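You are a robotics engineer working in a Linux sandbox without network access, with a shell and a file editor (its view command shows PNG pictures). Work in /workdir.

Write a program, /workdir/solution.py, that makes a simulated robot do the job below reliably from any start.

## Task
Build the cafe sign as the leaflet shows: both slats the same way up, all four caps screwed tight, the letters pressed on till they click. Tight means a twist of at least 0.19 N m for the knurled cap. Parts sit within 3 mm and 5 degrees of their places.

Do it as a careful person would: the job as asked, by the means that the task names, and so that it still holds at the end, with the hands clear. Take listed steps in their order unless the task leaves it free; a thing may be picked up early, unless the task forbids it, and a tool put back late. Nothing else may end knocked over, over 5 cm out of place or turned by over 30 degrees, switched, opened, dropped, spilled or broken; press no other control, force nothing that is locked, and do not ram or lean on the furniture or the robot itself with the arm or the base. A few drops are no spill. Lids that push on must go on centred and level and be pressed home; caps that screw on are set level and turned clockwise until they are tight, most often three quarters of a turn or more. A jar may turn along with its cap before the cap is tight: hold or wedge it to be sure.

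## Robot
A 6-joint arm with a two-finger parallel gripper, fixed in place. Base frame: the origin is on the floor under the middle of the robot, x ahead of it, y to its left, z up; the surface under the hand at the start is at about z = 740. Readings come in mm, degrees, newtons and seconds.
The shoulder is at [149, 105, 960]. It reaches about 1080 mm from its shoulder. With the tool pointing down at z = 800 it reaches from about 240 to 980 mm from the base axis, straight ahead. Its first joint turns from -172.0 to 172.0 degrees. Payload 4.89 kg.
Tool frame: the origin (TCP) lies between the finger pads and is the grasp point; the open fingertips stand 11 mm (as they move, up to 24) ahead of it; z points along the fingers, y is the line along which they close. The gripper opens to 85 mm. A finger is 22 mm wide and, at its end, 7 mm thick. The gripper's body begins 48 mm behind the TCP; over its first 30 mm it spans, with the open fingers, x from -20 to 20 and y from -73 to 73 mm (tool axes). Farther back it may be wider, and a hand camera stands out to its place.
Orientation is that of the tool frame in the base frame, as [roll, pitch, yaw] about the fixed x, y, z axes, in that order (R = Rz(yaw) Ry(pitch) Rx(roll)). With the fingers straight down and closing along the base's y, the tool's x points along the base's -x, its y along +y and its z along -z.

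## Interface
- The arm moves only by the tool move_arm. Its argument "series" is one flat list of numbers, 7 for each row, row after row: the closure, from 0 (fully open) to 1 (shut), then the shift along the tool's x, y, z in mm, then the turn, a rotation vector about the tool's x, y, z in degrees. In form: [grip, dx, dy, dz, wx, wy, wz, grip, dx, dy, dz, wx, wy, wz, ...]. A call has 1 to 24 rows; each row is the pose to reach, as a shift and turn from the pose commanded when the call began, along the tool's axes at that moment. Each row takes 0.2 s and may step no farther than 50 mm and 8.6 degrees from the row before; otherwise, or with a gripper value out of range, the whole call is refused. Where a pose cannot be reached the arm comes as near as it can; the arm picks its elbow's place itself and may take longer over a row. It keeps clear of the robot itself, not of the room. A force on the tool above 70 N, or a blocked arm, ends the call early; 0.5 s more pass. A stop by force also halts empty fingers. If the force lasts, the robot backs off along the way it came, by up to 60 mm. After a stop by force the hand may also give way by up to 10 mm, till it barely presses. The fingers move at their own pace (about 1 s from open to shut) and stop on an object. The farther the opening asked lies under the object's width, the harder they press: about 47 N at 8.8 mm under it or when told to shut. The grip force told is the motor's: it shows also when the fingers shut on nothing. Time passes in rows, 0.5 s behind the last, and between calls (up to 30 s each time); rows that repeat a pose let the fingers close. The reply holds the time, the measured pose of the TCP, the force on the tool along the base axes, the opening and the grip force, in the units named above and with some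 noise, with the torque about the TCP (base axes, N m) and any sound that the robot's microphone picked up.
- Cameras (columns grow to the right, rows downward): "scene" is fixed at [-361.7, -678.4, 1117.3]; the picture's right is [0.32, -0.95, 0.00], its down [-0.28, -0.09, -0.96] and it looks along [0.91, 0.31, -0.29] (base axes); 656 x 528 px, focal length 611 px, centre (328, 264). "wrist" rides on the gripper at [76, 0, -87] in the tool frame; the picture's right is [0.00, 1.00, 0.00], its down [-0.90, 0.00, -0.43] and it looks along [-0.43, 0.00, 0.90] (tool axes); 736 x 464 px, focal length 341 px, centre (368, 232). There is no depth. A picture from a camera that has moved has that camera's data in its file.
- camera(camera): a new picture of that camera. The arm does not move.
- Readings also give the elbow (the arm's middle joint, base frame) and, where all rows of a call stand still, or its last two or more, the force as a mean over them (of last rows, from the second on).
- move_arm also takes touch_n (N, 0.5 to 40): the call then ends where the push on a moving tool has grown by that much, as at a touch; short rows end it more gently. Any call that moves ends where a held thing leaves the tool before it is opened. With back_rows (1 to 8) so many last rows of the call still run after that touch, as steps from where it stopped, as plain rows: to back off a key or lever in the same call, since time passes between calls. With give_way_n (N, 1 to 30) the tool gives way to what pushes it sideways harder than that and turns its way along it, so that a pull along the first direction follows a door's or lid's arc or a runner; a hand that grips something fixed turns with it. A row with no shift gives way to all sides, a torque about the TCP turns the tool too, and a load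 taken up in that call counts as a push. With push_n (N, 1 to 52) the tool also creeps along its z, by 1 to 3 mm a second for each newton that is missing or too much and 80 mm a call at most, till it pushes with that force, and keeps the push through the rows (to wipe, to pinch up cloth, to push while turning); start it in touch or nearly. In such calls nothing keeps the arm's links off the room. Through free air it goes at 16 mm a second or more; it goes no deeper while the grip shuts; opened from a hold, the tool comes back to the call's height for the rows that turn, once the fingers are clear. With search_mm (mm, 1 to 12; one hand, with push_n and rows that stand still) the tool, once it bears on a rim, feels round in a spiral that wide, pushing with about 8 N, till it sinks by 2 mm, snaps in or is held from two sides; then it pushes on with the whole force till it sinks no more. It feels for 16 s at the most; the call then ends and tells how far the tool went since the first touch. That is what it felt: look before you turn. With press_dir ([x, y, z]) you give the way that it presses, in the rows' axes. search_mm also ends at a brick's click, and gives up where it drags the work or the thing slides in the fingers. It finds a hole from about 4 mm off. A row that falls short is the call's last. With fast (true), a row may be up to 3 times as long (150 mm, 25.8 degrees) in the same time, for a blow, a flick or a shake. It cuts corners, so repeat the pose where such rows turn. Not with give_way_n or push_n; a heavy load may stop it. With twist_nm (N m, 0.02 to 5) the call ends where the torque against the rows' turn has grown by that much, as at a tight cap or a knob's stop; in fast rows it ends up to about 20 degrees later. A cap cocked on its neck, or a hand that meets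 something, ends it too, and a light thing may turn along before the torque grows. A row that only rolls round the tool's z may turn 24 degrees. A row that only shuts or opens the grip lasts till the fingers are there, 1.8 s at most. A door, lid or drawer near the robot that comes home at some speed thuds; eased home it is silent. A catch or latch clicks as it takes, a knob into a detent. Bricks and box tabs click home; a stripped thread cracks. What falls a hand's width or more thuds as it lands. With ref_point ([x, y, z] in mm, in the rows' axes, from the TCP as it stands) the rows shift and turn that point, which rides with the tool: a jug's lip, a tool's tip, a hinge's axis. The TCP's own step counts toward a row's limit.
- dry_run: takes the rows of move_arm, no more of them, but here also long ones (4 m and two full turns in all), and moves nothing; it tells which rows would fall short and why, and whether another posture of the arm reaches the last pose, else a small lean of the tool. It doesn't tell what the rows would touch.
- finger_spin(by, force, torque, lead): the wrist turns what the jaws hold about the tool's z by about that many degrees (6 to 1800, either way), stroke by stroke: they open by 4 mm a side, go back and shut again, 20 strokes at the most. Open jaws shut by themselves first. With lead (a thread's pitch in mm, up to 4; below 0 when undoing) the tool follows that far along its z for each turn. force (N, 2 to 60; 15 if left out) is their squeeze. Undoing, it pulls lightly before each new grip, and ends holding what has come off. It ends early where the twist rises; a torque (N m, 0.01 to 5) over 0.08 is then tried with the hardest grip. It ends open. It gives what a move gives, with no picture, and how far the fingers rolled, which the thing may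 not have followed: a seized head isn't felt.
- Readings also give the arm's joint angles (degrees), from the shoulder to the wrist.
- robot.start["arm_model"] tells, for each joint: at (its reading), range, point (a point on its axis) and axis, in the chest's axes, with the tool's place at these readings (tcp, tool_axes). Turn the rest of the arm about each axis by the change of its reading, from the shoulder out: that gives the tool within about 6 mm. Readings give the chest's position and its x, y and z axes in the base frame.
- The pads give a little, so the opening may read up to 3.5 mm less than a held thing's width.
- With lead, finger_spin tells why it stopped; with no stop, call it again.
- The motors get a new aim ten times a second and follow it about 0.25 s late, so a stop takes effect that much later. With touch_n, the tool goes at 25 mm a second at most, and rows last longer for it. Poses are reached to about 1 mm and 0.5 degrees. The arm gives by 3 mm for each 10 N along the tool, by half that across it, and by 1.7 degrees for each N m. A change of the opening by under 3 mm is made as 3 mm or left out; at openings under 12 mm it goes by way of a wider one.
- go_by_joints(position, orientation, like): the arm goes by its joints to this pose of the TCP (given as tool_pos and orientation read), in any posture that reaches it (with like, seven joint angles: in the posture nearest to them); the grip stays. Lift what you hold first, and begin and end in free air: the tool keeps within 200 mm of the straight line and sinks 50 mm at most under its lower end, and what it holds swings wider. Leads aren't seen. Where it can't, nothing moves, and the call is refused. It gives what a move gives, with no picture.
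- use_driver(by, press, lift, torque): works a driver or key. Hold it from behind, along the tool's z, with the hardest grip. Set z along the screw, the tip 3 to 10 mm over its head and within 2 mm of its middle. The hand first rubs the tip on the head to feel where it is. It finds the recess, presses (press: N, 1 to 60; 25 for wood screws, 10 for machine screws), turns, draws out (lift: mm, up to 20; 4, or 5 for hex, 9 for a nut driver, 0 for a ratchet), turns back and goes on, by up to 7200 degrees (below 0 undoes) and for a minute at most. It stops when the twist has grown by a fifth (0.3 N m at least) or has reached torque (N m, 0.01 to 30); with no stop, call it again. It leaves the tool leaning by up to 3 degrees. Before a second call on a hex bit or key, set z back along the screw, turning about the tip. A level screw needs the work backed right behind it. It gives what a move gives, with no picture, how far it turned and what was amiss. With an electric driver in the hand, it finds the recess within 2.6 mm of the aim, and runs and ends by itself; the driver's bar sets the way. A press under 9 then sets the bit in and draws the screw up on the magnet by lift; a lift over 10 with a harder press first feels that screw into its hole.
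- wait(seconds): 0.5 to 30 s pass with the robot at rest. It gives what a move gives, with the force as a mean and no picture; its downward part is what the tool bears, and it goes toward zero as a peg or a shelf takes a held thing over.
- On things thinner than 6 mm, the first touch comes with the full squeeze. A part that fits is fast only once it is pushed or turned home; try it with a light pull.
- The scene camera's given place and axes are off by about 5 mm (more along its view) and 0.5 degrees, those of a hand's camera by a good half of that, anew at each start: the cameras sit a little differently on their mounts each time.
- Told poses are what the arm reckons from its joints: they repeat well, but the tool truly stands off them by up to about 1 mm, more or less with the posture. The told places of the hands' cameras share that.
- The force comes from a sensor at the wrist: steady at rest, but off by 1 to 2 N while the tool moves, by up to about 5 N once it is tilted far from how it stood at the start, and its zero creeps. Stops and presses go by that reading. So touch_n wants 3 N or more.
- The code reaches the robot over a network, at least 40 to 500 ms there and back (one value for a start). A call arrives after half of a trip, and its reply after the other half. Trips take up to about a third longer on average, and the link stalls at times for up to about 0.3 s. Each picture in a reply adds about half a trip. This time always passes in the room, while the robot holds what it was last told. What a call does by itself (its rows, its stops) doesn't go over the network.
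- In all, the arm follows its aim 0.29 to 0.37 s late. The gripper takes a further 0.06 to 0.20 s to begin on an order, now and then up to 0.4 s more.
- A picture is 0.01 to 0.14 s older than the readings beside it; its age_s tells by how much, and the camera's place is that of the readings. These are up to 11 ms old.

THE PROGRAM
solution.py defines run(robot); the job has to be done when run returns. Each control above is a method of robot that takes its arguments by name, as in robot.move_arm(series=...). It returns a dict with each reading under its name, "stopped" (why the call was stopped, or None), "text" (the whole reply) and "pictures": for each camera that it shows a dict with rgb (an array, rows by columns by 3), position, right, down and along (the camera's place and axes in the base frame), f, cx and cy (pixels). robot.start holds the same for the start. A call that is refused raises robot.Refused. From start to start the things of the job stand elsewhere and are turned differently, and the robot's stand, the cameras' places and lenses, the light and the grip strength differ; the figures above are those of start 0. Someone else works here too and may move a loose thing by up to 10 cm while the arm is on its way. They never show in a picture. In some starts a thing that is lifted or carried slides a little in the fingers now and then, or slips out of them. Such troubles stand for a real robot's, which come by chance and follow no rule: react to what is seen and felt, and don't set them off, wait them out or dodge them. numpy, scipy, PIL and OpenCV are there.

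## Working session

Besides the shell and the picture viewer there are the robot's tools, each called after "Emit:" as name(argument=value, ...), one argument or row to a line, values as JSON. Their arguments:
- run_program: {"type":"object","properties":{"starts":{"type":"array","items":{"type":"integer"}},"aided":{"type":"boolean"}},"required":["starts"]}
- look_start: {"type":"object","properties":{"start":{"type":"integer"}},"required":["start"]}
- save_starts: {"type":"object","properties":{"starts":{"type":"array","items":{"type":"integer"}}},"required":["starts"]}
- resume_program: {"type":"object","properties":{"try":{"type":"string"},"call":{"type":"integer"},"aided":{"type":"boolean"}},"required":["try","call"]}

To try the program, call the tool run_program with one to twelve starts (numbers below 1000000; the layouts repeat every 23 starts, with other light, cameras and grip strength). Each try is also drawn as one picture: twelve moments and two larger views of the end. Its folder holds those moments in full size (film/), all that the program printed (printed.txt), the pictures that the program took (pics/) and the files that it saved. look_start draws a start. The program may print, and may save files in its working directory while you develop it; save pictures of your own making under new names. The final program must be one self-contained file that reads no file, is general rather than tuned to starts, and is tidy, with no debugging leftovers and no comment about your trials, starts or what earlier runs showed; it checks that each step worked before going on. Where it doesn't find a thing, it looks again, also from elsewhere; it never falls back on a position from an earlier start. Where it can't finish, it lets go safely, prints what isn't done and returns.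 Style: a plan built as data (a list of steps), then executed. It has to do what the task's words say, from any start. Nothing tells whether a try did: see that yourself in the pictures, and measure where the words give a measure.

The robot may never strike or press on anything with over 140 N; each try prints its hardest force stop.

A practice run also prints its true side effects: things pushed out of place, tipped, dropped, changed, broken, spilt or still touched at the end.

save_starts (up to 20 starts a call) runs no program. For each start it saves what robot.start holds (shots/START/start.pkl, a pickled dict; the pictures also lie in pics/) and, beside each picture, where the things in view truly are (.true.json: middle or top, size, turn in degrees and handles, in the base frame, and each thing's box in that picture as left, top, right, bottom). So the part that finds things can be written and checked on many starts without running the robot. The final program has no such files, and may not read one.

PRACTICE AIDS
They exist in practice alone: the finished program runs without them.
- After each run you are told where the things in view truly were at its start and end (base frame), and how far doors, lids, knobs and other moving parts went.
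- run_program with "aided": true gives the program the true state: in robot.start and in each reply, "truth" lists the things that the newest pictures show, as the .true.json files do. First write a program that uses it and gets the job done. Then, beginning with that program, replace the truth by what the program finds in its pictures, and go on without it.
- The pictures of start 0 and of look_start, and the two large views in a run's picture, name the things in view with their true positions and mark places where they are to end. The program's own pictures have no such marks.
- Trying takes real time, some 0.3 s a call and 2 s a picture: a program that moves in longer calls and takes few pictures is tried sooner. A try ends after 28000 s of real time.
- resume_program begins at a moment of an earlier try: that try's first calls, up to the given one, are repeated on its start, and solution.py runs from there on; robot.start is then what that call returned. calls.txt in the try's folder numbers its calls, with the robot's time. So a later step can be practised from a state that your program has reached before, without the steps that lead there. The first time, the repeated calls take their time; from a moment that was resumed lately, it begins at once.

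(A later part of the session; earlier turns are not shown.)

```bash
cd /workdir && sed -n 330,760p solution.py
```

```text
        for member in self.members:
            for edges in member.shape.edges(eye - member.place, up):
                edges = replace(edges, points=edges.points + member.place)
                for upper in self.members:
                    for aside in (-4, 4) if upper.place[2] > member.place[2] else ():
                        beside = edges.points + aside * edges.outward
                        edges = edges.only(~upper.shape.blocks(beside - upper.place, eye - upper.place))
                if len(edges.points):
                    yield edges

    def support(self, matched, normals):
        """The share of matched edges in the direction that has the lowest: long edges alone fix no place."""
        weights = (normals @ circle(1).T) ** 8
        return ((matched @ weights + 5) / (weights.sum(0) + 5)).min()


# ---------------------------------------------------------------- the hand's shape

def tip_reach(width):
    """How far the fingertips stand ahead of the TCP at this opening."""
    return np.interp(width, [0, 17, 25, 38, 51, 68, 85], [24.2, 24.4, 23.9, 22.7, 20.8, 16.8, 11])


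def finger_boxes(width):
    """Pads, pad holders, links and palm as (low corner, high corner) in the tool frame."""
    tip, inner = tip_reach(width), width / 2
    boxes = [((-11, inner, tip - 38), (11, inner + 7, tip)),
             ((-9, inner + 3, tip - 50), (9, inner + 13, tip - 17)),
             ((-18, inner + 2, -60), (18, 60 + 0.15 * width, tip - 42)),
             ((-20, 0, -60), (20, 40, -48))]
    return [np.multiply(box, (1, side, 1)) for box in boxes for side in (1, -1)]


@lru_cache
def hand_points(width):
    """Points all over the fingers, the gripper's body, the camera and the wrist, in the tool frame."""
    boxes = [*finger_boxes(width), ((-38, -60, -150), (38, 60, -60)), ((40, -35, -130), (112, 35, -68)),
             ((-55, -55, -310), (55, 55, -180))]
    return np.vstack([grid(*np.linspace(low, high, 4).T) for low, high in boxes])


# ---------------------------------------------------------------- pictures

class View:
    """A picture with its camera's pose and the part of it that the fingers leave free."""

    def __init__(self, picture, mount=np.eye(4), gain=1.0, tool=None, width=85.0):
        self.rgb = (picture["rgb"] * gain).astype(np.float32)
        self.focal, self.centre = picture["f"], np.array([picture["cx"], picture["cy"]]) - 0.5
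        self.told = shift(*(np.subtract(picture["position"], UP * TABLE_HEIGHT) if tool is None else tool[:3, 3]))
        self.told[:3, :3] = np.c_[picture["right"], picture["down"], picture["along"]]
        self.pose, self.tool = self.told @ mount, tool
        self.free = np.zeros(self.rgb.shape[:2], np.float32)
        self.free[4:-4, 4:-4] = 1
        if tool is not None:
            for box in finger_boxes(width + 2):
                self.blank(self.free, apply(tool, grid(*box.T)))

    @property
    def eye(self):
        return self.pose[:3, 3]

    def project(self, points):
        local = apply(inv(self.pose), points)
        return local[..., :2] / np.maximum(local[..., 2:], 1) * self.focal + self.centre

    def on_level(self, pixels, z):
        rays = at_height((np.atleast_2d(pixels) - self.centre) / self.focal, 1) @ self.pose[:3, :3].T
        return self.eye + rays * ((z - self.eye[2]) / np.minimum(rays[:, 2:], -1e-3))

    def shows(self, points):
        return sample(self.free, self.project(points)) > 0.99

    def blank(self, mask, corners):
        cv2.fillConvexPoly(mask, cv2.convexHull(np.round(self.project(corners)).astype(np.int32)), 0)

    def colours(self, points, covers=()):
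        """The colours at a lattice of points, and which of the points are in plain sight."""
        free, pixels = self.free.copy(), self.project(points)
        for cover in covers:
            self.blank(free, cover.corners)
        return sample(self.rgb, pixels), sample(free, pixels) > 0.99

    def normals(self, edges, pose):
        """Where edge samples lie in the picture, and which way is out there."""
        pixels, ahead, outside = self.project(apply(pose, edges.points + 0.1 * np.array(
            [0 * edges.points, edges.tangents, edges.outward])))
        normals = unit(ahead - pixels)[:, ::-1] * [1, -1]
        return pixels, normals * np.where(((outside - pixels) * normals).sum(1) < 0, -1, 1)[:, None]

    def visible(self, shape, pose, covers=()):
        """The shape's edge samples that neither the fingers nor other things hide."""
        for edges in shape.edges(apply(inv(pose), self.eye), pose[2, :3]):
            keep = self.shows(apply(pose, edges.points))
            for cover in covers:
                keep &= ~cover.hides(apply(pose, edges.points + 0.5 * edges.outward + 0.3 * UP), self.eye)
            if keep.any():
                yield edges.only(keep)

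    def match(self, edges, pose, reach):
        """The nearest strong edge across each sample: its pixel, its normal, whether there is one."""
        pixels, normals = self.normals(edges, pose)
        steps = spread(reach + 3, 0.25)
        lines = pixels[:, None] + steps[:, None] * normals[:, None]
        sideways = (normals[:, ::-1] * [1, -1])[:, None]
        colours = np.mean([sample(self.rgb, lines + k * sideways) for k in (-1.5, -0.5, 0.5, 1.5)], 0)
        if edges.line:
            strength = 16 * gaussian_filter1d(colours @ edges.tone, 3, axis=1, order=2)
        elif edges.tone is None:
            strength = 4 * abs(gaussian_filter1d(colours, 3, axis=1, order=1)).max(2)
        else:
            strength = -4 * gaussian_filter1d(colours @ edges.tone, 3, axis=1, order=1)
        left, middle, right = strength[:, :-2], strength[:, 1:-1], strength[:, 2:]
        nearness = np.exp(-0.8 * (steps[1:-1] / reach) ** 2) * (abs(steps[1:-1]) <= reach)
        merit = middle * nearness * (middle >= left) * (middle > right)
        innermost = merit > np.maximum(2, 0.3 * merit.max(1, keepdims=True))
        rows, peak = np.arange(len(pixels)), (merit if edges.tone else innermost).argmax(1)
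        offset = steps[peak + 1] + 0.25 * summit(left[rows, peak], middle[rows, peak], right[rows, peak])
        return pixels + offset[:, None] * normals, normals, merit[rows, peak] > 2


def sample(image, pixels):
    rows = np.clip(pixels, -9, 9999).astype(np.float32).reshape(-1, pixels.shape[-2], 2)
    values = cv2.remap(image, rows, None, cv2.INTER_LINEAR, borderMode=cv2.BORDER_REPLICATE)
    return values.reshape(pixels.shape[:-1] + image.shape[2:])


SLIDING, RISING = (5, 5, 0, 0, 0, 5), (5, 5, 3, 0, 0, 5)
ROCKING, TUMBLING = (1, 1, 1, 3, 3, 3), (5, 5, 10, 3, 5, 5)


def fit(views, shape, pose, slack=SLIDING, covers=(), reaches=(4, 2.5, 1.5)):
    """Settles a shape on the edges in the views; `slack` is how far it may move along its six axes."""
    slack, start, amount = np.multiply(slack, [1, 1, 1, 1, 1, not shape.round]), pose, np.zeros(6)
    ray, focal = views[0].eye - pose[:3, 3], views[0].focal
    blur, leeway = ray @ ray / abs(ray[2]) / focal, max(1.0, 0.7 * focal / abs(ray[2] - shape.height))
    cameras = np.array([inv(view.pose) for view in views])
    for reach in np.add(reaches, leeway - 1):
        matches = [(np.full(len(edges.points), i), edges.points, *view.match(edges, pose, reach))
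                   for i, view in enumerate(views) for edges in view.visible(shape, pose, covers)]
        if sum(found.sum() for *_, found in matches) < 10:
            return Thing(shape, pose, 0.0, blur)
        which, points, pixels, normals, found = (np.concatenate(v) for v in zip(*matches))

        def misses(value):
            local = np.einsum("nij,nj->ni", cameras[which], at_height(apply(start @ motion(value * slack), points), 1))
            return ((local[:, :2] / local[:, 2:3] * focal + views[0].centre - pixels) * normals).sum(1)

        for _ in range(4):
            miss = misses(amount)
            slope = np.stack([misses(amount + 1e-3 * axis) - miss for axis in np.eye(6)], 1) * 1e3
            weighted = slope.T * found / (1 + (miss / (0.3 * reach)) ** 2)
            amount -= np.linalg.solve(weighted @ slope + np.eye(6), weighted @ miss + amount)
        pose = start @ motion(amount * slack)
    return Thing(shape, pose, shape.support(found & (abs(misses(amount)) < reach - 0.5), normals), blur)


def best(things):
    return max(things, key=lambda thing: thing.support)


# ---------------------------------------------------------------- finding things

TABLE_COLOUR = np.array([150.0, 130.0, 97.0])
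WIDE = (7, 4, 2.5, 1.5)


def hues(rgb):
    """Redness, blueness and brightness; the table top has none of them."""
    red, green, blue = np.moveaxis(np.log(rgb / TABLE_COLOUR + 0.1).astype(np.float32), -1, 0)
    return red - green, blue - red, green


def lattice(centre, half, step):
    axis = spread(half, step)
    return (at_height(grid(axis, axis), 0) + centre).reshape(len(axis), len(axis), 3)


def disc(radius, step):
    return (norm(lattice(0, radius, step), axis=2) <= radius).astype(np.uint8)


def average(image, kernel):
    return cv2.filter2D(image.astype(np.float32), -1, kernel / kernel.sum())


COLOURED = {
    BOARD: lambda red, blue, light: (red > 0.06) & (blue < -0.08) & (light > -0.9),
    TEAL_SLAT: lambda red, blue, light: red < -0.3,
    WHITE_SLAT: lambda red, blue, light: (blue > 0.17) & (red > -0.3) & (light > 0),
    LEAFLET: lambda red, blue, light: (blue > 0.12) & (light > -0.3),
    SPACER: lambda red, blue, light: (blue > 0.1) & (red > -0.25) & (light < -0.45),
    CAP: lambda red, blue, light: (blue > 0.15) & (red > -0.35) & (red < 0.05),
    **dict.fromkeys(LETTERS.values(), lambda red, blue, light: red + 0.4 * np.minimum(blue + 0.3, 0.4).clip(0) > 0.33),
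}


def wood_share(views, place):
    """How much of what the views show round this place has the colour of wood."""
    looks = [view.colours(lattice(place, 100, 10)) for view in views]
    return sum((seen & (hues(rgb)[1] < 0.1)).sum() for rgb, seen in looks) / (1 + sum(seen.sum() for _, seen in looks))


def spot_large(views, shape, centre, half, level=0.0, covers=()):
    """Roughly where a patch of the shape's size and colour lies, or None. Of the leaflet, its foot."""
    points = lattice(np.r_[centre[:2], 0 if shape is LEAFLET else level + shape.height], half, 4)
    votes, counts = 0, 0
    for view in views:
        rgb, seen = view.colours(points, covers)
        seen &= norm(points - view.eye, axis=2) < 2.2 * view.eye[2]
        votes, counts = votes + seen * (2.0 * COLOURED[shape](*hues(rgb)) - 1), counts + seen
    votes = (votes / np.maximum(counts, 1)).astype(np.float32)
    found = []
    for yaw in np.degrees(np.arctan2(-centre[0], centre[1])) + spread(70 if shape is LEAFLET else 90, 2):
        x, y, _ = np.moveaxis(apply(turn(z=-yaw), lattice(0, shape.radius + 20, 4)), 2, 0)
        if shape is LEAFLET:
            over = np.where(y < 40, np.maximum(abs(x) - 210, -y), np.inf)
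        else:
            over = np.maximum(abs(x) - shape.half[0], abs(y) - shape.half[1])
        inside, border = over < 0, ((over > 0) & (over < 14)) * np.where(abs(x) > shape.half[0] - 5, 3, 1)
        score = cv2.filter2D(votes, -1, inside / inside.sum() - border / border.sum(), borderType=cv2.BORDER_CONSTANT)
        found.append((score.max(), *points.reshape(-1, 3)[score.argmax(), :2], yaw))
    score, x, y, yaw = max(found)
    return flat(x, y, level, yaw) if score > 1 else None


def fit_large(views, shape, pose, slack=SLIDING, covers=()):
    """Fits the board, or a slat whichever way round it lies, in the view that shows it best."""
    rim = apply(pose, shape.rim.points)
    view = max(views, key=lambda view: view.shows(rim).mean() - norm(view.eye - pose[:3, 3]) / 2000)
    rough = fit([view], shape, pose, slack, covers, (10, 6) if slack is SLIDING else (16, 10, 6)).pose
    return best(fit([view], shape, rough @ turn(z=yaw), slack, covers) for yaw in ((0, 180) if shape.marks else (0,)))


def find_leaflet(views, near):
    """The leaning leaflet, as a box that takes in its stand; in a list, which is empty if none is seen."""
    foot = spot_large(views, LEAFLET, near, 600)
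    if foot is None:
        return []
    rough = foot @ turn(x=63) @ shift(y=150)
    page = best(fit(views, LEAFLET_PAGE, rough @ shift(x), (10, 2, 3, 0.3, 1, 1), reaches=(10, 6, 3))
                for x in spread(75, 15))
    return [Thing(LEAFLET, (page.pose if page.support > 0.5 else rough) @ shift(z=-LEAFLET.height))]


def racks_under(slats):
    """The rack that these raised slats lie on, and its rails."""
    if not slats:
        return []
    yaws = np.array([yaw_of(slat.pose) for slat in slats])
    x, y, _ = np.mean([slat.place for slat in slats], 0)
    pose = flat(x, y, 0, yaws[0] + np.mean(wrap(2 * (yaws - yaws[0]))) / 2)
    return [Thing(RACK, pose), Thing(RAIL, pose @ shift(-92)), Thing(RAIL, pose @ shift(92))]


def read_letter(view, place):
    """Tells which letter lies about there, and how: its top, its walls and the ground differ in colour."""
    points, shifts = lattice(0, 36, 1.5).reshape(-1, 3), lattice(0, 9, 1.5).reshape(-1, 3)
    points = points[norm(points, axis=1) < 36]
    top = place + 15 * UP
    rgb, seen = view.colours(top + shifts[:, None] + points)
    red, _, light = hues(rgb)
    features = np.stack([np.clip(red, 0.1, 0.35) * 4, light], 1) * seen[:, None]
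    features -= features.mean(2, keepdims=True)
    drop = (view.eye - top) * [1, 1, 0] * 15 / (view.eye - place)[2]
    layers = points + np.linspace(0.5, -0.5, 4)[:, None, None] * drop
    guesses, regions = [], []
    for yaw in range(0, 360, 6):
        local = apply(turn(z=-yaw), layers)
        for shape in LETTERS.values():
            solid = shape.holds(local)
            guesses.append((shape, yaw))
            regions += [solid[0], solid.any(0) & ~solid[0], ~solid.any(0)]
    regions = np.array(regions, np.float32)
    sums = (features.reshape(-1, len(points)) @ regions.T).reshape(len(shifts), 2, -1)
    explained = (sums ** 2 / (regions.sum(1) + 1)).reshape(len(shifts), 2, -1, 3).sum((1, 3))
    where, which = np.unravel_index(explained.argmax(), explained.shape)
    shape, yaw = guesses[which]
    return fit([view], shape, flat(*place + shifts[where] - drop / 2, yaw))


def reread_letter(views, letter):
    """The letter as the best view shows it; or another one, if that fits its place better."""
    readings = [read_letter(view, letter.place) for view in views]
    readings += [fit([view], letter.shape, letter.pose) for view in views]
    return max(readings, key=lambda reading: (norm(reading.place - letter.place) < 10, reading.support))


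def find_blobs(view, covers):
    """Patches on the table of the size and colour of a small part: the shapes that each may be, and its top."""
    points = lattice(view.on_level(view.centre * [1, 0.6], 15)[0], 1.3 * view.eye[2], 2)
    rgb, seen = view.colours(points, covers)
    red, blue, light = (hue * seen for hue in hues(rgb))
    ring = disc(40, 2) - np.pad(disc(30, 2), 5)
    wooden = average(seen & (blue < 0.1) & (light > -0.9), ring) > 0.45 * average(seen, ring)
    for shapes, hue, radius, least in ((list(LETTERS.values()), red, 20, 0.13), ([SPACER], blue - light, 8, 0.55),
                                       ([CAP], blue.clip(0), 10, 0.22)):
        ground = cv2.morphologyEx(cv2.blur(hue, (3, 3)), cv2.MORPH_OPEN, disc(30, 2))
        blobs = average(hue - ground, disc(radius, 2))
        for top in points[(blobs >= cv2.dilate(blobs, disc(radius + 8, 2))) & (blobs > least) & wooden & seen]:
            yield shapes, top


def find_small(view, covers):
    """The spacers, caps and letters that stand on the table."""
    things = []
    for (shape, *_), top in find_blobs(view, covers):
        places = [view.on_level(view.project(top), z)[0] - z * UP for z in (15, 10, 5)]
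        if shape.round:
            thing = best(fit([view], shape, shift(*place), reaches=WIDE) for place in places)
        else:
            thing = read_letter(view, places[0])
        if (thing.support > (0.65 if shape.round else 0.45) and thing.blur < 2.2
                and all(other.distance(thing.place) > 5 for other in things)
                and view.shows(thing.corners).mean() > 0.85):
            things.append(thing)
    return things


# ---------------------------------------------------------------- finding a part that has fallen

def edge_field(view, tone):
    """For each pixel the direction of the edge near it, as a doubled angle, weighted by how plain it is."""
    image = cv2.GaussianBlur(view.rgb @ np.float32(tone) if tone else view.rgb, (0, 0), 1)
    down, right = np.gradient(np.atleast_3d(image), axis=(0, 1))
    field = ((right + 1j * down) ** 2).mean(2)
    field *= view.free / (abs(field) + 9)
    return cv2.GaussianBlur(np.dstack([field.real, field.imag]).astype(np.float32), (0, 0), 2)


def bore_evidence(views, part):
    """Above zero if the views that face the part's underside show its bores as dark spots; below if they don't."""
    depths, ring = [], at_height(circle(4.8 if part.shape.round else 3.2, count=12), 0)
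    for view in views:
        for bore in part.shape.bores if unit(apply(inv(part.pose), view.eye))[2] < -0.2 else ():
            rgb, seen = view.colours(apply(part.pose, bore + np.array([0.25 * ring, ring])))
            if seen.all():
                inside, outside = np.log(rgb[..., 0] + 10)
                depths.append(np.percentile(outside, 30) - np.percentile(inside, 30))
    return 0.5 * (np.clip(depths, 0, 0.5) - 0.15).sum() / (len(depths) + 1)


def lies_firm(part, covers):
    """Whether the part lies level, on the table or on top of one of these things."""
    feet = part.corners[part.corners[:, 2] < part.corners[:, 2].min() + 2]
    room = min(feet[:, 2].min(), *(cover.distance(feet).min() for cover in covers))
    return room < 4 and not 10 < tilt_of(part.pose) % 90 < 80


def stances(shape, aslant):
    """Turns about the shape's middle that put one of its faces on top, or one of its edges or corners."""
    tops = [top for top in grid(*[(-1, 0, 1)] * 3) if top.any() and (abs(top).sum() > 1) == aslant]
    for top in tops:
        if not shape.round or top[1] == 0 <= top[0]:
            for yaw in range(0, 360, 360 if shape.round and top[0] == 0 else 15):
                yield turn(z=yaw) @ upturn(top) @ shift(z=-shape.height / 2)


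def likely_spots(views, shape, place, covers):
    """Where round this place the middle of a small part can be, going by its colour; and which views see there."""
    spots = grid(spread(75, 3), spread(75, 3), np.arange(7, 66, 3))
    spots = spots[norm(spots[:, :2], axis=1) < 77] + place * [1, 1, 0]
    room = np.min([cover.distance(spots) for cover in covers], 0)
    spots = spots[(room > 6) & (np.minimum(room, spots[:, 2]) < shape.radius + 4)]
    votes, sights = 0, []
    for view in views:
        tops = spots + 5 * UP
        hidden = [cover.hides(tops, view.eye) for cover in covers]
        colour = cv2.GaussianBlur(COLOURED[shape](*hues(view.rgb)) * view.free, (0, 0), 0.8 * shape.radius)
        sights.append(view.shows(tops) & ~np.any(hidden, 0))
        votes = votes + sights[-1] * sample(colour, view.project(tops))
    votes = votes / (np.sum(sights, 0) + 1)
    likely = votes > max(0.08, 0.55 * votes.max(initial=0))
    return spots[likely], np.array(sights)[:, likely]


def find_fallen(views, shape, place, covers):
    """A small part near this place that is none of the covers; or None. Its colour tells where, its edges how."""
    spots, sights = likely_spots(views, shape, place, covers)
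    fields, found = [edge_field(view, shape.tone) for view in views], []
    for aslant in (False, True) if len(spots) else ():
        guesses = []
        for stance in stances(shape, aslant):
            pose, score, count = shift(*spots.mean(0)) @ stance, 0, 10
            for view, field, sight in zip(views, fields, sights):
                for edges in shape.edges(apply(inv(pose), view.eye), pose[2, :3]):
                    edges = edges.only(slice(None, None, 2))
                    normals = view.normals(edges, pose)[1] @ [1, 1j]
                    values = sample(field, view.project(spots + apply(stance, edges.points)[:, None])) @ [1, 1j]
                    score, count = score + sight * (normals ** -2 @ values).real, count + sight * len(normals)
            score = score / count
            guesses.append(Thing(shape, shift(*spots[score.argmax()]) @ stance, score.max()))
        for guess in sorted(guesses, key=lambda guess: -guess.support)[:8]:
            part = fit(views, shape, guess.pose, ROCKING, covers, WIDE[1:] if shape.round else WIDE)
            part.support += bore_evidence(views, part) - 0.15 * (not lies_firm(part, covers))
            if all(cover.shape is STUD or cover.distance(part.middle) > 1 for cover in covers):
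                found.append(part)
        if found and best(found).support > 0.75:
            break
    if not found or (part := best(found)).support < 0.62:
        return None
    if shape is CAP:
        flipped = fit(views, shape, part.pose @ shift(z=shape.height) @ turn(x=180), ROCKING, covers, WIDE[1:])
        part.pose = max(part, flipped, key=lambda way: bore_evidence(views, way)).pose
    return part


# ---------------------------------------------------------------- the wrist camera's true seat

def match_grain(views, spot, covers, reach):
    """Specks of the table top that two views show: those views, both pixels, and how sharp the match is."""
    step, patch = 0.8, 12
    points, maps = lattice(spot, 200, step), []
    for view in views:
        rgb, seen = view.colours(points, covers)
        light = hues(rgb)[2]
        grain = cv2.GaussianBlur(light, (0, 0), 1.3) - cv2.GaussianBlur(light, (0, 0), 5)
        maps.append((grain, cv2.erode(seen.astype(np.uint8), np.ones((2 * (patch + reach) + 9,) * 2), borderValue=0)))
    for (a, (grain, seen)), (b, (other, also)) in combinations(enumerate(maps), 2):
        specks = cv2.goodFeaturesToTrack(grain, 60, 0.001, 14, mask=seen & also, blockSize=9)
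        for j, i in () if specks is None else specks[:, 0].astype(int):
            score = cv2.matchTemplate(*(image[i - r:i + r + 1, j - r:j + r + 1] for image, r in
                                        ((other, patch + reach), (grain, patch))), cv2.TM_CCOEFF_NORMED)
            u, v = np.unravel_index(score.argmax(), score.shape)
            if score[u, v] < 0.85 or min(u, v) == 0 or max(u, v) == 2 * reach:
                continue
            slope = np.array(np.gradient(score[u - 1:u + 2, v - 1:v + 2], edge_order=2))
            bend, axes = np.linalg.eigh(-np.array(np.gradient(slope, axis=(1, 2)))[..., 1, 1])
            if bend[0] > 0.004:
                moved = np.r_[[u - reach, v - reach] + axes @ (slope[:, 1, 1] @ axes / bend), 0] * step
                yield ((a, b), (views[a].project(points[i, j]), views[b].project(points[i, j] + moved)),
```

```bash
cd /workdir && sed -n 760,1240p solution.py
```

```text
                yield ((a, b), (views[a].project(points[i, j]), views[b].project(points[i, j] + moved)),
                       axes * np.sqrt(bend / (1.02 - score[u, v])))


def calibrate(views, mount, spot, covers):
    """The camera's mount and the table's level that make all views agree about the table top."""
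    told, answer = np.array([view.told for view in views]), np.zeros(7)
    for reach in (16, 4):
        specks = list(match_grain(views, spot + answer[6] * UP, covers, reach))
        if len(specks) < 40:
            raise Setback("the table top shows too little grain to calibrate the camera on")
        pairs, pixels, weights = map(np.array, zip(*specks))
        rays = np.dstack([(pixels - views[0].centre) / views[0].focal, np.ones(pairs.shape)])

        def misses(values):
            cameras = (told @ mount @ motion(values[:6]))[pairs]
            eyes, ways = cameras[..., :3, 3], np.einsum("nvij,nvj->nvi", cameras[..., :3, :3], rays)
            hits = eyes + ways * (values[6] - eyes[..., 2:]) / ways[..., 2:]
            apart = 200 * (hits[:, 0, :2] - hits[:, 1, :2]) / (eyes - hits)[..., 2:].mean(1)
            return np.einsum("ni,nij->nj", apart, weights).ravel()

        for scale in (2.0, 0.25):
            answer = least_squares(misses, answer, loss="cauchy", f_scale=scale).x
        for view in views:
            view.pose = view.told @ mount @ motion(answer[:6])
    if np.median(abs(misses(answer))) > 0.5:
        raise Setback("the views of the table top do not agree")
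    return mount @ motion(answer[:6]), answer[6]


# ---------------------------------------------------------------- the arm

NEAREST, NEAREST_WHEN_HIGH, MOST_FOLDED = 290.0, 425.0, 650.0


class Arm:
    """Moves the hand to absolute poses and keeps the newest readings."""

    def __init__(self, robot):
        self.robot, self.table, self.sounds = robot, TABLE_HEIGHT, ""
        self.note(robot.start)
        self.opening = self.width
        model = robot.start["arm_model"]
        point, axis = np.array(model["point"]), np.array(model["axis"])
        self.shoulder = point[0] + robot.start["chest position"] - UP * TABLE_HEIGHT
        self.side_offset = (point[5] - point[0]) @ axis[1]
        self.links = [norm(np.cross(point[b] - point[a], axis[1])) for a, b in ((1, 3), (3, 4))]
        self.wrist_offset = abs((point[6] - point[5]) @ axis[5])
        self.hand_length = abs((model["tcp"] - point[5]) @ axis[6])

    def note(self, reply):
        self.reply, self.width = reply, reply["width"]
        self.sounds += str(reply.get("heard") or "")
        self.pose = shift(*np.subtract(reply["tool_pos"], UP * self.table))
        self.pose[:3, :3] = Rotation.from_euler("xyz", reply["orientation"], degrees=True).as_matrix()

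    def rest(self, seconds=0.5):
        """Stands still, and gives the weight that the hand feels meanwhile."""
        self.note(self.robot.wait(seconds=seconds))
        return -self.reply["force"][2]

    def raise_table(self, level):
        """Counts heights from this level from now on."""
        self.table, self.pose = self.table + level, shift(z=-level) @ self.pose

    def polar(self, point):
        """Bearing and distance of a point from the first joint's axis."""
        x, y = point[:2] - self.shoulder[:2]
        return np.degrees(np.arctan2(y, x)), np.hypot(x, y)

    def at_polar(self, bearing, distance, z):
        return apply(shift(*self.shoulder[:2]) @ turn(z=bearing), (distance, 0, z))

    def above(self, place, z):
        """The hand pointing down over a place, or as near as it gets, its camera on the robot's side."""
        bearing, distance = self.polar(place)
        return flat(*self.at_polar(bearing, np.clip(distance, NEAREST + 60, 820), z), bearing) @ HAND_DOWN

    def posture(self, pose):
        """How much more the arm could stretch at this pose, and how far its last joint is rolled."""
        wrist = apply(pose, -UP * self.hand_length)
        bearing, distance = self.polar(wrist)
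        side = turn(z=bearing - np.degrees(np.arcsin(min(1, self.side_offset / distance))))[:3, 1]
        back = unit(np.cross(side, pose[:3, 2]))
        span = norm(np.cross(wrist + self.wrist_offset * back - self.shoulder, side))
        roll = np.degrees(np.arctan2(back @ pose[:3, 1], back @ pose[:3, 0]))
        return sum(self.links) - span, roll

    def reaches(self, pose, spare=8.0):
        """Whether the arm gets there. Fingers that point far back at the robot would bring the forearm low."""
        (left, roll), (bearing, distance) = self.posture(pose), self.polar(pose[:3, 3])
        outward = turn(z=bearing)[:3, 0] @ pose[:3, 2]
        return (spare < left < MOST_FOLDED - spare and abs(roll) < 169 and distance > NEAREST
                and outward > 0.8 * pose[2, 2])

    def within_reach(self, pose):
        """The pose, shifted in or out as far as the elbow needs."""
        bearing, distance = self.polar(pose[:3, 3])
        outward = turn(z=bearing)[:3, 0]
        nearest = np.interp(pose[2, 3], (160, 305), (NEAREST, NEAREST_WHEN_HIGH))
        pose = shift(*outward * max(0, nearest - distance)) @ pose
        for _ in range(6):
            left = self.posture(pose)[0]
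            pose = shift(*outward * (left - np.clip(left, 2, MOST_FOLDED))) @ pose
        return pose

    def follow(self, poses, **options):
        """Runs through the poses, one a row. Tells whether it got to the last."""
        closure = float(np.clip(1 - self.opening / 85, 0, 1))
        origin = self.pose
        for first in range(0, len(poses), 24):
            rows = poses[first:first + 24]
            series = [float(v) for row in rows for v in (closure, *twist_of(inv(origin) @ row))]
            self.note(self.robot.move_arm(series=series, **options))
            origin = rows[-1]
            if self.reply["stopped"] or (not options and norm((self.pose - origin)[:3, 3]) > 10):
                return False
        return True

    def slide(self, way, step=20.0, rest=0, **options):
        """Moves straight without turning."""
        count = int(norm(way) / step) + 1
        poses = [shift(*np.multiply(way, k / count)) @ self.pose for k in range(1, count + 1)]
        return self.follow(poses + poses[-1:] * rest, **options)

    def set_opening(self, opening):
        self.opening = opening
        self.follow([self.pose] * 2)

    def roll(self, angle, rise=0.0, **options):
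        """Turns the hand about its own axis; clockwise from above, if it points down."""
        shares = np.linspace(0, 1, int(abs(angle) / 23.5) + 2)[1:]
        return self.follow([shift(z=share * rise) @ self.pose @ turn(z=share * angle) for share in shares], **options)

    def feel_level(self, opening, depth):
        """The height of what the fingertips come down on within this depth."""
        self.set_opening(opening)
        self.slide(-depth * UP, 1.5, touch_n=4)
        self.follow([self.pose] * 3, push_n=4)
        return self.pose[2, 3] - tip_reach(self.width)

    def settle(self, target, near=0.3, straight=0.15):
        """Takes out what a move has left over. The arm skips tiny moves, so each gets a detour."""
        for _ in range(8):
            spin = twist_of(inv(self.pose) @ target)[3:]
            if norm(spin * [0.4, 0.4, 1]) <= straight:
                break
            self.follow([self.pose @ turn(*spin - 1.5 * unit(spin))])
            self.follow([self.pose @ turn(*twist_of(inv(self.pose) @ target)[3:])] * 2)
        for _ in range(5):
            way = target[:3, 3] - self.pose[:3, 3]
            if norm(way * [1, 1, 0.2]) <= near:
                break
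            if way[2] > -1.5:
                self.slide(way + 3 * UP, rest=1)
            self.slide(target[:3, 3] - self.pose[:3, 3], rest=2)

    def attitude(self, pose):
        """Heading and lean of the hand. The heading is counted so that it never wraps the last joint."""
        lean = swing(-UP, pose[:3, 2])
        joint = self.polar(pose[:3, 3])[0] + self.posture(pose)[1]
        return np.r_[joint + wrap(yaw_of(turn(*-lean) @ pose @ HAND_DOWN) - joint), lean]

    def route(self, start, end):
        """Rows along the straight line between two poses, bent where it would leave the arm's reach."""
        a, b = (np.r_[pose[:3, 3], self.attitude(pose)] for pose in (start, end))
        count = int(max(norm((b - a)[:3]) / 40, norm((b - a)[3:]) / 7.5)) + 2
        return [self.within_reach(shift(*row[:3]) @ turn(*row[4:]) @ turn(z=row[3]) @ HAND_DOWN)
                for row in np.linspace(a, b, count)[1:]]

    def path(self, stops, height):
        """Rows that rise to the height, pass over the stops and come down at the last one."""
        raised = [shift(z=max(0, height - pose[2, 3])) @ pose for pose in (self.pose, *stops)]
        poses, rows = [self.pose, *raised, stops[-1]], [self.pose]
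        for start, end in zip(poses, poses[1:]):
            for row in () if np.allclose(start, end) else self.route(start, end):
                back = (rows[-1] - row)[:3, 3]
                rows += [shift(*share * back) @ row for share in np.linspace(1, 0, int(norm(back) / 46) + 2)[1:]]
        return rows[1:] + rows[-1:] * 2


# ---------------------------------------------------------------- what is on the bench

CRUISE, LOOKOUT, SURVEY_HEIGHT = 100.0, 160.0, 305.0
CAMERA_IN_TOOL = np.array([76.4, 0.0, -87.4])
STUDS = grid([-STUD_X, STUD_X], [-STUD_Y, STUD_Y], [BOARD.height])


@dataclass(frozen=True)
class Seat:
    """A part's place on the board.

    The part rests `perch` above it on the tips of its studs or pins, and `rest` above it once it
    is on them but not yet fastened.
    """
    shape: Prism
    x: float
    y: float
    z: float
    perch: float
    rest: float = 0.0

    def on(self, board, gap=0.0):
        return board @ shift(self.x, self.y, self.z + gap)


WHITE_SEAT, TEAL_SEAT = Seat(WHITE_SLAT, 0, STUD_Y, 38, 14), Seat(TEAL_SLAT, 0, -STUD_Y, 38, 14)


class Bench:
    """Looks at the bench and keeps track of what lies where."""

    def __init__(self, robot):
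        self.robot, self.arm = robot, Arm(robot)
        told = View(robot.start["pictures"]["wrist"]).told
        self.camera, self.gain = shift(*CAMERA_IN_TOOL @ self.arm.pose[:3, :3].T @ told[:3, :3]), 1.0
        self.board = self.table = self.held = None
        self.loose, self.fitted, self.leaflet, self.racks = [], [], [], []
        self.surveys, self.poor_spots, self.tumbled, self.homes = 0, [], set(), {}

    def travel(self, *stops, height=CRUISE):
        """Moves the hand over the stops to the last one, by a detour if the leaflet stands in the way."""
        arm, points = self.arm, hand_points(85)[::3]
        height = max(height, CRUISE + max(lean_of(pose) for pose in (arm.pose, *stops)) - 30)
        for inward in (0, 60, 120, 180, 240):
            via = [shift(*turn(z=arm.polar(pose[:3, 3])[0])[:3, 0] * -inward) @ pose for pose in (arm.pose, *stops)]
            rows = arm.path([*via, stops[-1]], height)
            room = [min((thing.distance(apply(row, points)).min() for thing in self.leaflet), default=99)
                    for row in (arm.pose, *rows)]
            if min(room) >= min(20, room[0] - 2, room[-1] - 2):
                break
        if not arm.follow(rows):
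            raise Setback(arm.reply["stopped"]) if arm.reply["stopped"] else OutOfReach("the arm did not get there")

    def look(self, pose=None, height=CRUISE):
        """A picture from the wrist, taken at rest, here or with the hand at the given pose."""
        if pose is not None:
            self.travel(pose, height=height)
        self.arm.rest()
        picture = self.robot.camera(camera="wrist")["pictures"]["wrist"]
        return View(picture, self.camera, self.gain, self.arm.pose, self.arm.width)

    def look_from(self, poses, height=CRUISE):
        """Pictures from those of the poses that the arm gets to."""
        views = []
        for pose in poses:
            with suppress(OutOfReach):
                views.append(self.look(pose, height))
        return views

    def in_hand(self):
        return [Thing(self.held.shape, self.arm.pose @ self.held.pose)] if self.held else []

    def on_board(self):
        return ([Thing(STUD, self.board @ shift(*stud)) for stud in STUDS]
                + [Thing(seat.shape, seat.on(self.board)) for seat in self.fitted])

    def obstacles(self):
        return [Thing(BOARD, self.board), *self.on_board(), *self.loose, *self.leaflet, *self.racks]

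    def covers(self):
        """The things that hide what is behind them, as far as they were seen clearly."""
        return [thing for thing in self.obstacles() if thing.shape is not RACK and (
            thing.support > 0.8 or not (thing.shape.small and thing.standing))] + self.in_hand()

    def clearances(self, hand, opening, part=None):
        """How near the hand comes, on its way down to this pose, to the table and to each thing but the part."""
        points = apply(hand, hand_points(opening))
        tips = points[points[:, 2] < points[:, 2].min() + 10]
        points = np.vstack([points, *(tips + z * UP for z in range(4, 30, 4))])
        others = [thing for thing in self.obstacles() if thing is not part and not (
            thing.shape is RACK and part and thing.distance(part.place) < part.shape.radius + 10)]
        return np.array([5 * points[:, 2].min(), *(thing.distance(points).min() for thing in others)])

    def circle_round(self, place):
        """Close views of a place from as many sides as the arm gets to."""
        arm, poses = self.arm, []
        arm.opening = 85
        for heading in arm.polar(place)[0] + spread(135, 15):
            over = flat(*place[:2], CRUISE + place[2] / 2, heading)
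            hands = (over @ shift(-back) @ HAND_DOWN for back in (45, 100, 155, 210))
            poses += islice((hand for hand in hands if arm.reaches(hand) and self.clearances(hand, 85).min() > 20), 1)
        picks = np.unique(np.linspace(0, len(poses) - 1, 4).round().astype(int)) if poses else ()
        return self.look_from(poses[i] for i in picks)

    def table_spots(self, nearest, farthest):
        """Points that are surely on the table, since they lie among the things that were found on it."""
        points = lattice(self.board[:3, 3], 800, 20).reshape(-1, 3)
        distance = norm(points[:, :2] - self.arm.shoulder[:2], axis=1)
        return points[(self.table.find_simplex(points[:, :2]) >= 0) & (nearest < distance) & (distance < farthest)]

    def note(self, part, sure=False):
        """Notes a small part, in place of what older or poorer views showed there."""
        rivals = [old for old in self.loose if old.shape.small
                  and old.distance(part.middle) < (1 if sure and old.shape is not part.shape else 6)]
        if sure or all(part.blur < max(old.blur, 1.0) and part.support > old.support - 0.15 for old in rivals):
            self.loose = [old for old in self.loose if old not in rivals] + [part]

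    def note_small(self, view):
        for part in find_small(view, [thing for thing in self.covers() if not (thing.shape.small and thing.standing)]):
            self.note(part)

    def note_slats(self, views, centre, half):
        """Notes the slats that are still loose, on their rack or off it."""
        for seat in (TEAL_SEAT, WHITE_SEAT):
            for level in () if seat in self.fitted else (RACK.height, 0.0):
                pose = spot_large(views, seat.shape, centre, half, level, self.leaflet)
                if pose is not None and self.note_slat(views, seat.shape, pose):
                    break

    def note_slat(self, views, shape, pose):
        slat = fit_large(views, shape, pose, TUMBLING if shape in self.tumbled else SLIDING)
        if slat.support > 0.55:
            slat.pose = shift(z=max(0, -slat.corners[:, 2].min())) @ slat.pose
            self.loose = [old for old in self.loose if old.shape is not shape] + [slat]
            if shape not in self.homes or shape not in self.tumbled:
                self.homes[shape] = slat.pose
        return slat.support > 0.55

    def examine(self, shape, place):
        """Looks from all sides for a small part that may lie any way up, and at what it may have knocked aside.

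        Notes the part and gives it, or None.
        """
        views = self.circle_round(place)
        if not views:
            return None
        for thing in self.loose:
            if thing.shape.small and thing.standing and thing.distance(place) < 60:
                seen = fit(views, thing.shape, thing.pose, reaches=(12, *WIDE))
                thing.pose, thing.support = (seen if seen.support > 0.7 else thing).pose, seen.support
        part = find_fallen(views, shape, place, self.covers())
        if part is None:
            return None
        if shape is SPACER and part.pose[:3, 2] @ (self.arm.shoulder - part.middle) < 0:
            part.pose = part.pose @ shift(z=shape.height) @ turn(x=180)
        if tilt_of(part.pose) < 8 and part.place[2] < 2:
            part.pose = flat(*part.middle[:2], 0, yaw_of(part.pose))
            part = part if shape.round else reread_letter(views, part)
        self.note(part, sure=True)
        return part

    def hunt(self, shape, views, place, radius):
        """Searches for a lost small part: where its colour shows unexplained, then where it would not show."""
        blobs = [top for view in views for shapes, top in find_blobs(view, self.covers())
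                 if shape in shapes and norm(top - view.eye) < 1.7 * view.eye[2]]
        blobs = [top for top in blobs if sum(25 < norm(top - other) < 90 for other in blobs) < 2]
        hidden = [place * [1, 1, 0], *apply(self.board, grid([-125, 0, 125], [-45, 45], [30]))]
        seen = []
        for spot in (spot for spots in (blobs, hidden) for spot in sorted(spots, key=lambda spot: norm(spot - place))):
            if norm((spot - place)[:2]) < radius and all(norm((spot - old)[:2]) > 35 for old in seen):
                seen.append(spot)
                if (part := self.examine(shape, spot)) and part.shape is shape:
                    return part
        return None

    def look_round(self, shape, place):
        """Notes what lies round a place from which a part has gone. Gives that part if a close search found it."""
        arm, (bearing, distance) = self.arm, self.arm.polar(place)
        arm.opening = 85
        view = self.look(arm.above(arm.at_polar(bearing, distance - 60, 0), SURVEY_HEIGHT))
        self.note_slats([view], place, 400)
        part = self.hunt(shape, [view], place, 250) if shape.small and shape in self.tumbled else None
        self.note_small(view)
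        return part

    def survey(self):
        """Looks over the bench from two rings of places, which differ from one survey to the next. Gives the views."""
        arm, scene = self.arm, View(self.robot.start["pictures"]["scene"])
        middle = arm.polar(scene.on_level(scene.centre, 0)[0] if self.board is None else self.board[:3, 3])[0]
        aside, ahead = [(0, 0), (14, 60), (-14, -60)][self.surveys % 3]
        way = 1 if arm.polar(arm.pose[:3, 3])[0] < middle else -1
        self.surveys, arm.opening = self.surveys + 1, 85
        places = [arm.at_polar(middle + aside + way * bearing, 450 + ahead, 0) for bearing in spread(45, 45)]
        views = self.look_from((arm.above(place, SURVEY_HEIGHT) for place in places), SURVEY_HEIGHT)
        if not views:
            raise OutOfReach("the arm does not get over the bench")
        if self.table is None:
            grounds = [np.median(view.rgb[view.free > 0], 0) for view in views]
            balance = TABLE_COLOUR / min(grounds, key=lambda colour: colour[2] / colour[0])
            self.gain *= balance
            for view in views:
                view.rgb *= balance
        centre = self.spot_board(views, arm.at_polar(middle, 650, 0), 750)
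        middle = middle if centre is None else arm.polar(centre[:3, 3])[0]
        places = [arm.at_polar(middle + aside - way * bearing, 750 + ahead, 0) for bearing in spread(48, 24)]
        views += self.look_from(arm.above(place, SURVEY_HEIGHT) for place in places if wood_share(views, place) > 0.5)
        board = self.spot_board(views, arm.at_polar(middle, 650, 0), 750)
        if board is None:
            raise Setback("the board is not to be seen")
        self.board, self.loose = board, []
        self.leaflet = find_leaflet(views, board[:3, 3]) or self.leaflet
        self.note_slats(views, board[:3, 3], 650)
        for view in views:
            self.note_small(view)
        if self.table is None:
            self.racks = racks_under([slat for slat in self.loose if slat.place[2] > 8])
            sure = [thing for thing in self.obstacles() if thing.support > 0.8 and thing.shape is not LEAFLET]
            self.table = Delaunay(np.vstack([thing.corners[:, :2] for thing in sure]))
        return views

    def calibrate_camera(self):
        """Looks at one bare spot of the table from all sides."""
        spots = self.table_spots(430, 740)
        room = np.min([np.minimum(thing.distance(spots) * (4 if thing.shape.small else 1), 260)
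                       for thing in self.obstacles() + self.poor_spots], 0)
        room[np.min([thing.distance(spots) for thing in self.leaflet], 0, initial=999) < 180] = 0
        spot = spots[room.argmax()]
        self.poor_spots.append(Thing(CAP, shift(*spot)))
        frame = flat(*spot, self.arm.polar(spot)[0])
        self.travel(frame @ flat(0, 0, SURVEY_HEIGHT, 60) @ HAND_DOWN, height=0)
        views = [self.look(frame @ turn(*lean) @ flat(0, 0, distance, roll) @ HAND_DOWN) for *lean, roll, distance in (
            (0, 0, 135, 120), (25, 0, 60, 150), (0, 0, 0, 100), (0, -25, 0, 150),
            (0, 20, 0, 150), (-25, 0, -60, 150), (0, 0, -135, 120))]
        self.camera, level = calibrate(views, self.camera, spot, self.obstacles())
        self.arm.raise_table(level)
        bare = [rgb[seen] for rgb, seen in (view.colours(lattice(spot, 120, 5), self.obstacles()) for view in views)]
        self.gain *= TABLE_COLOUR / np.median(np.vstack(bare), 0)

    def gauge_table(self):
        """Refines the table's level by how large the board looks."""
        self.view_board(RISING)
        self.arm.raise_table(self.board[2, 3])
        self.board[2, 3] = 0

    def spot_board(self, views, centre, half):
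        """The board's pose, found anew by its colour or by that of the white slat on it; or None."""
        seat = WHITE_SEAT if WHITE_SEAT in self.fitted else Seat(BOARD, 0, 0, 0, 0)
        pose = spot_large(views, seat.shape, centre, half, seat.z, self.leaflet + self.in_hand())
        if pose is None:
            return None
        slides = spread(45, 15) if seat is WHITE_SEAT else [0]
        pose = best(fit_large(views, seat.shape, pose @ shift(x), covers=self.in_hand()) for x in slides).pose
        if self.board is not None and pose[:3, 0] @ self.board[:3, 0] < 0:
            pose = pose @ turn(z=180)
        return pose @ inv(seat.on(np.eye(4)))

    def track_board(self, view, slack=SLIDING, least=0.5):
        """Corrects the board's pose, and tells whether it is still about where it was."""
        slats = [Thing(seat.shape, seat.on(np.eye(4))) for seat in self.fitted if not seat.shape.small]
        sign = Stack([Thing(BOARD, np.eye(4)), *slats])
        held = [Thing(thing.shape, thing.pose @ shift(y=y)) for thing in self.in_hand() for y in (-3, 3)]
        seen = fit([view], sign, self.board, slack, self.on_board() + held + self.loose, (7, 4, 3))
        if seen.support > least:
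            self.board = seen.pose
        return seen.support > least

    def view_board(self, slack=SLIDING):
        """Looks across the whole board, after searching for it if it has been moved."""
        arm = self.arm
        for least in (0.8, 0.5):
            poses = [self.board @ turn(z=yaw) @ shift(x, 0, LOOKOUT) @ HAND_DOWN
                     for x in (0, -30, 30, -60, 60, -100, 100, -150, 150) for yaw in (90, -90)]
            poses = [pose for pose in poses if arm.reaches(pose) and abs(arm.posture(pose)[1]) < 115]
            if poses:
                view = self.look(min(poses[:2], key=lambda pose: norm(pose - self.board @ shift(z=LOOKOUT))
                                     + abs(arm.attitude(pose)[0] - arm.attitude(arm.pose)[0]) / 20))
                if self.track_board(view, slack, least):
                    return view
            view = self.look(arm.above(self.board[:3, 3], SURVEY_HEIGHT))
            board = self.spot_board([view], self.board[:3, 3], 400)
            if board is not None:
                self.board = board
            elif not self.held:
                self.survey()
        raise Setback("the board is not where it was")

    def view_part(self, view, seat, gap):
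        """The part at a seat as this view shows it, and whether it sits there as it should."""
        shape, pose = seat.shape, seat.on(self.board, gap)
        covers = [thing for thing in self.on_board() if norm(thing.place - seat.on(self.board)[:3, 3]) > 1]
        part = fit([view], shape, pose, (3, 3, 0, 0, 0, 3) if shape.small else (3, 3, 5, 1, 3, 3), covers, WIDE)
        off = twist_of(inv(pose) @ part.pose)
        return part, part.support > 0.58 and norm(off[:3]) < 2.8 and all(abs(off[3:]) < (4, 1.2, 4))

    def sits(self, view, seat, gap=0.0):
        """Whether the part sits at its seat. Where this view leaves a doubt, two closer ones decide."""
        if self.view_part(view, seat, gap)[1]:
            return True
        self.arm.opening = 85
        for roll in (45, -45):
```

```bash
cd /workdir && cp solution.py final_b.py && rm -rf src_042 && cp -r src src_042 && md5sum solution.py
```

```text
63f7c227852922eba7c3061e7cd75ba0  solution.py
```

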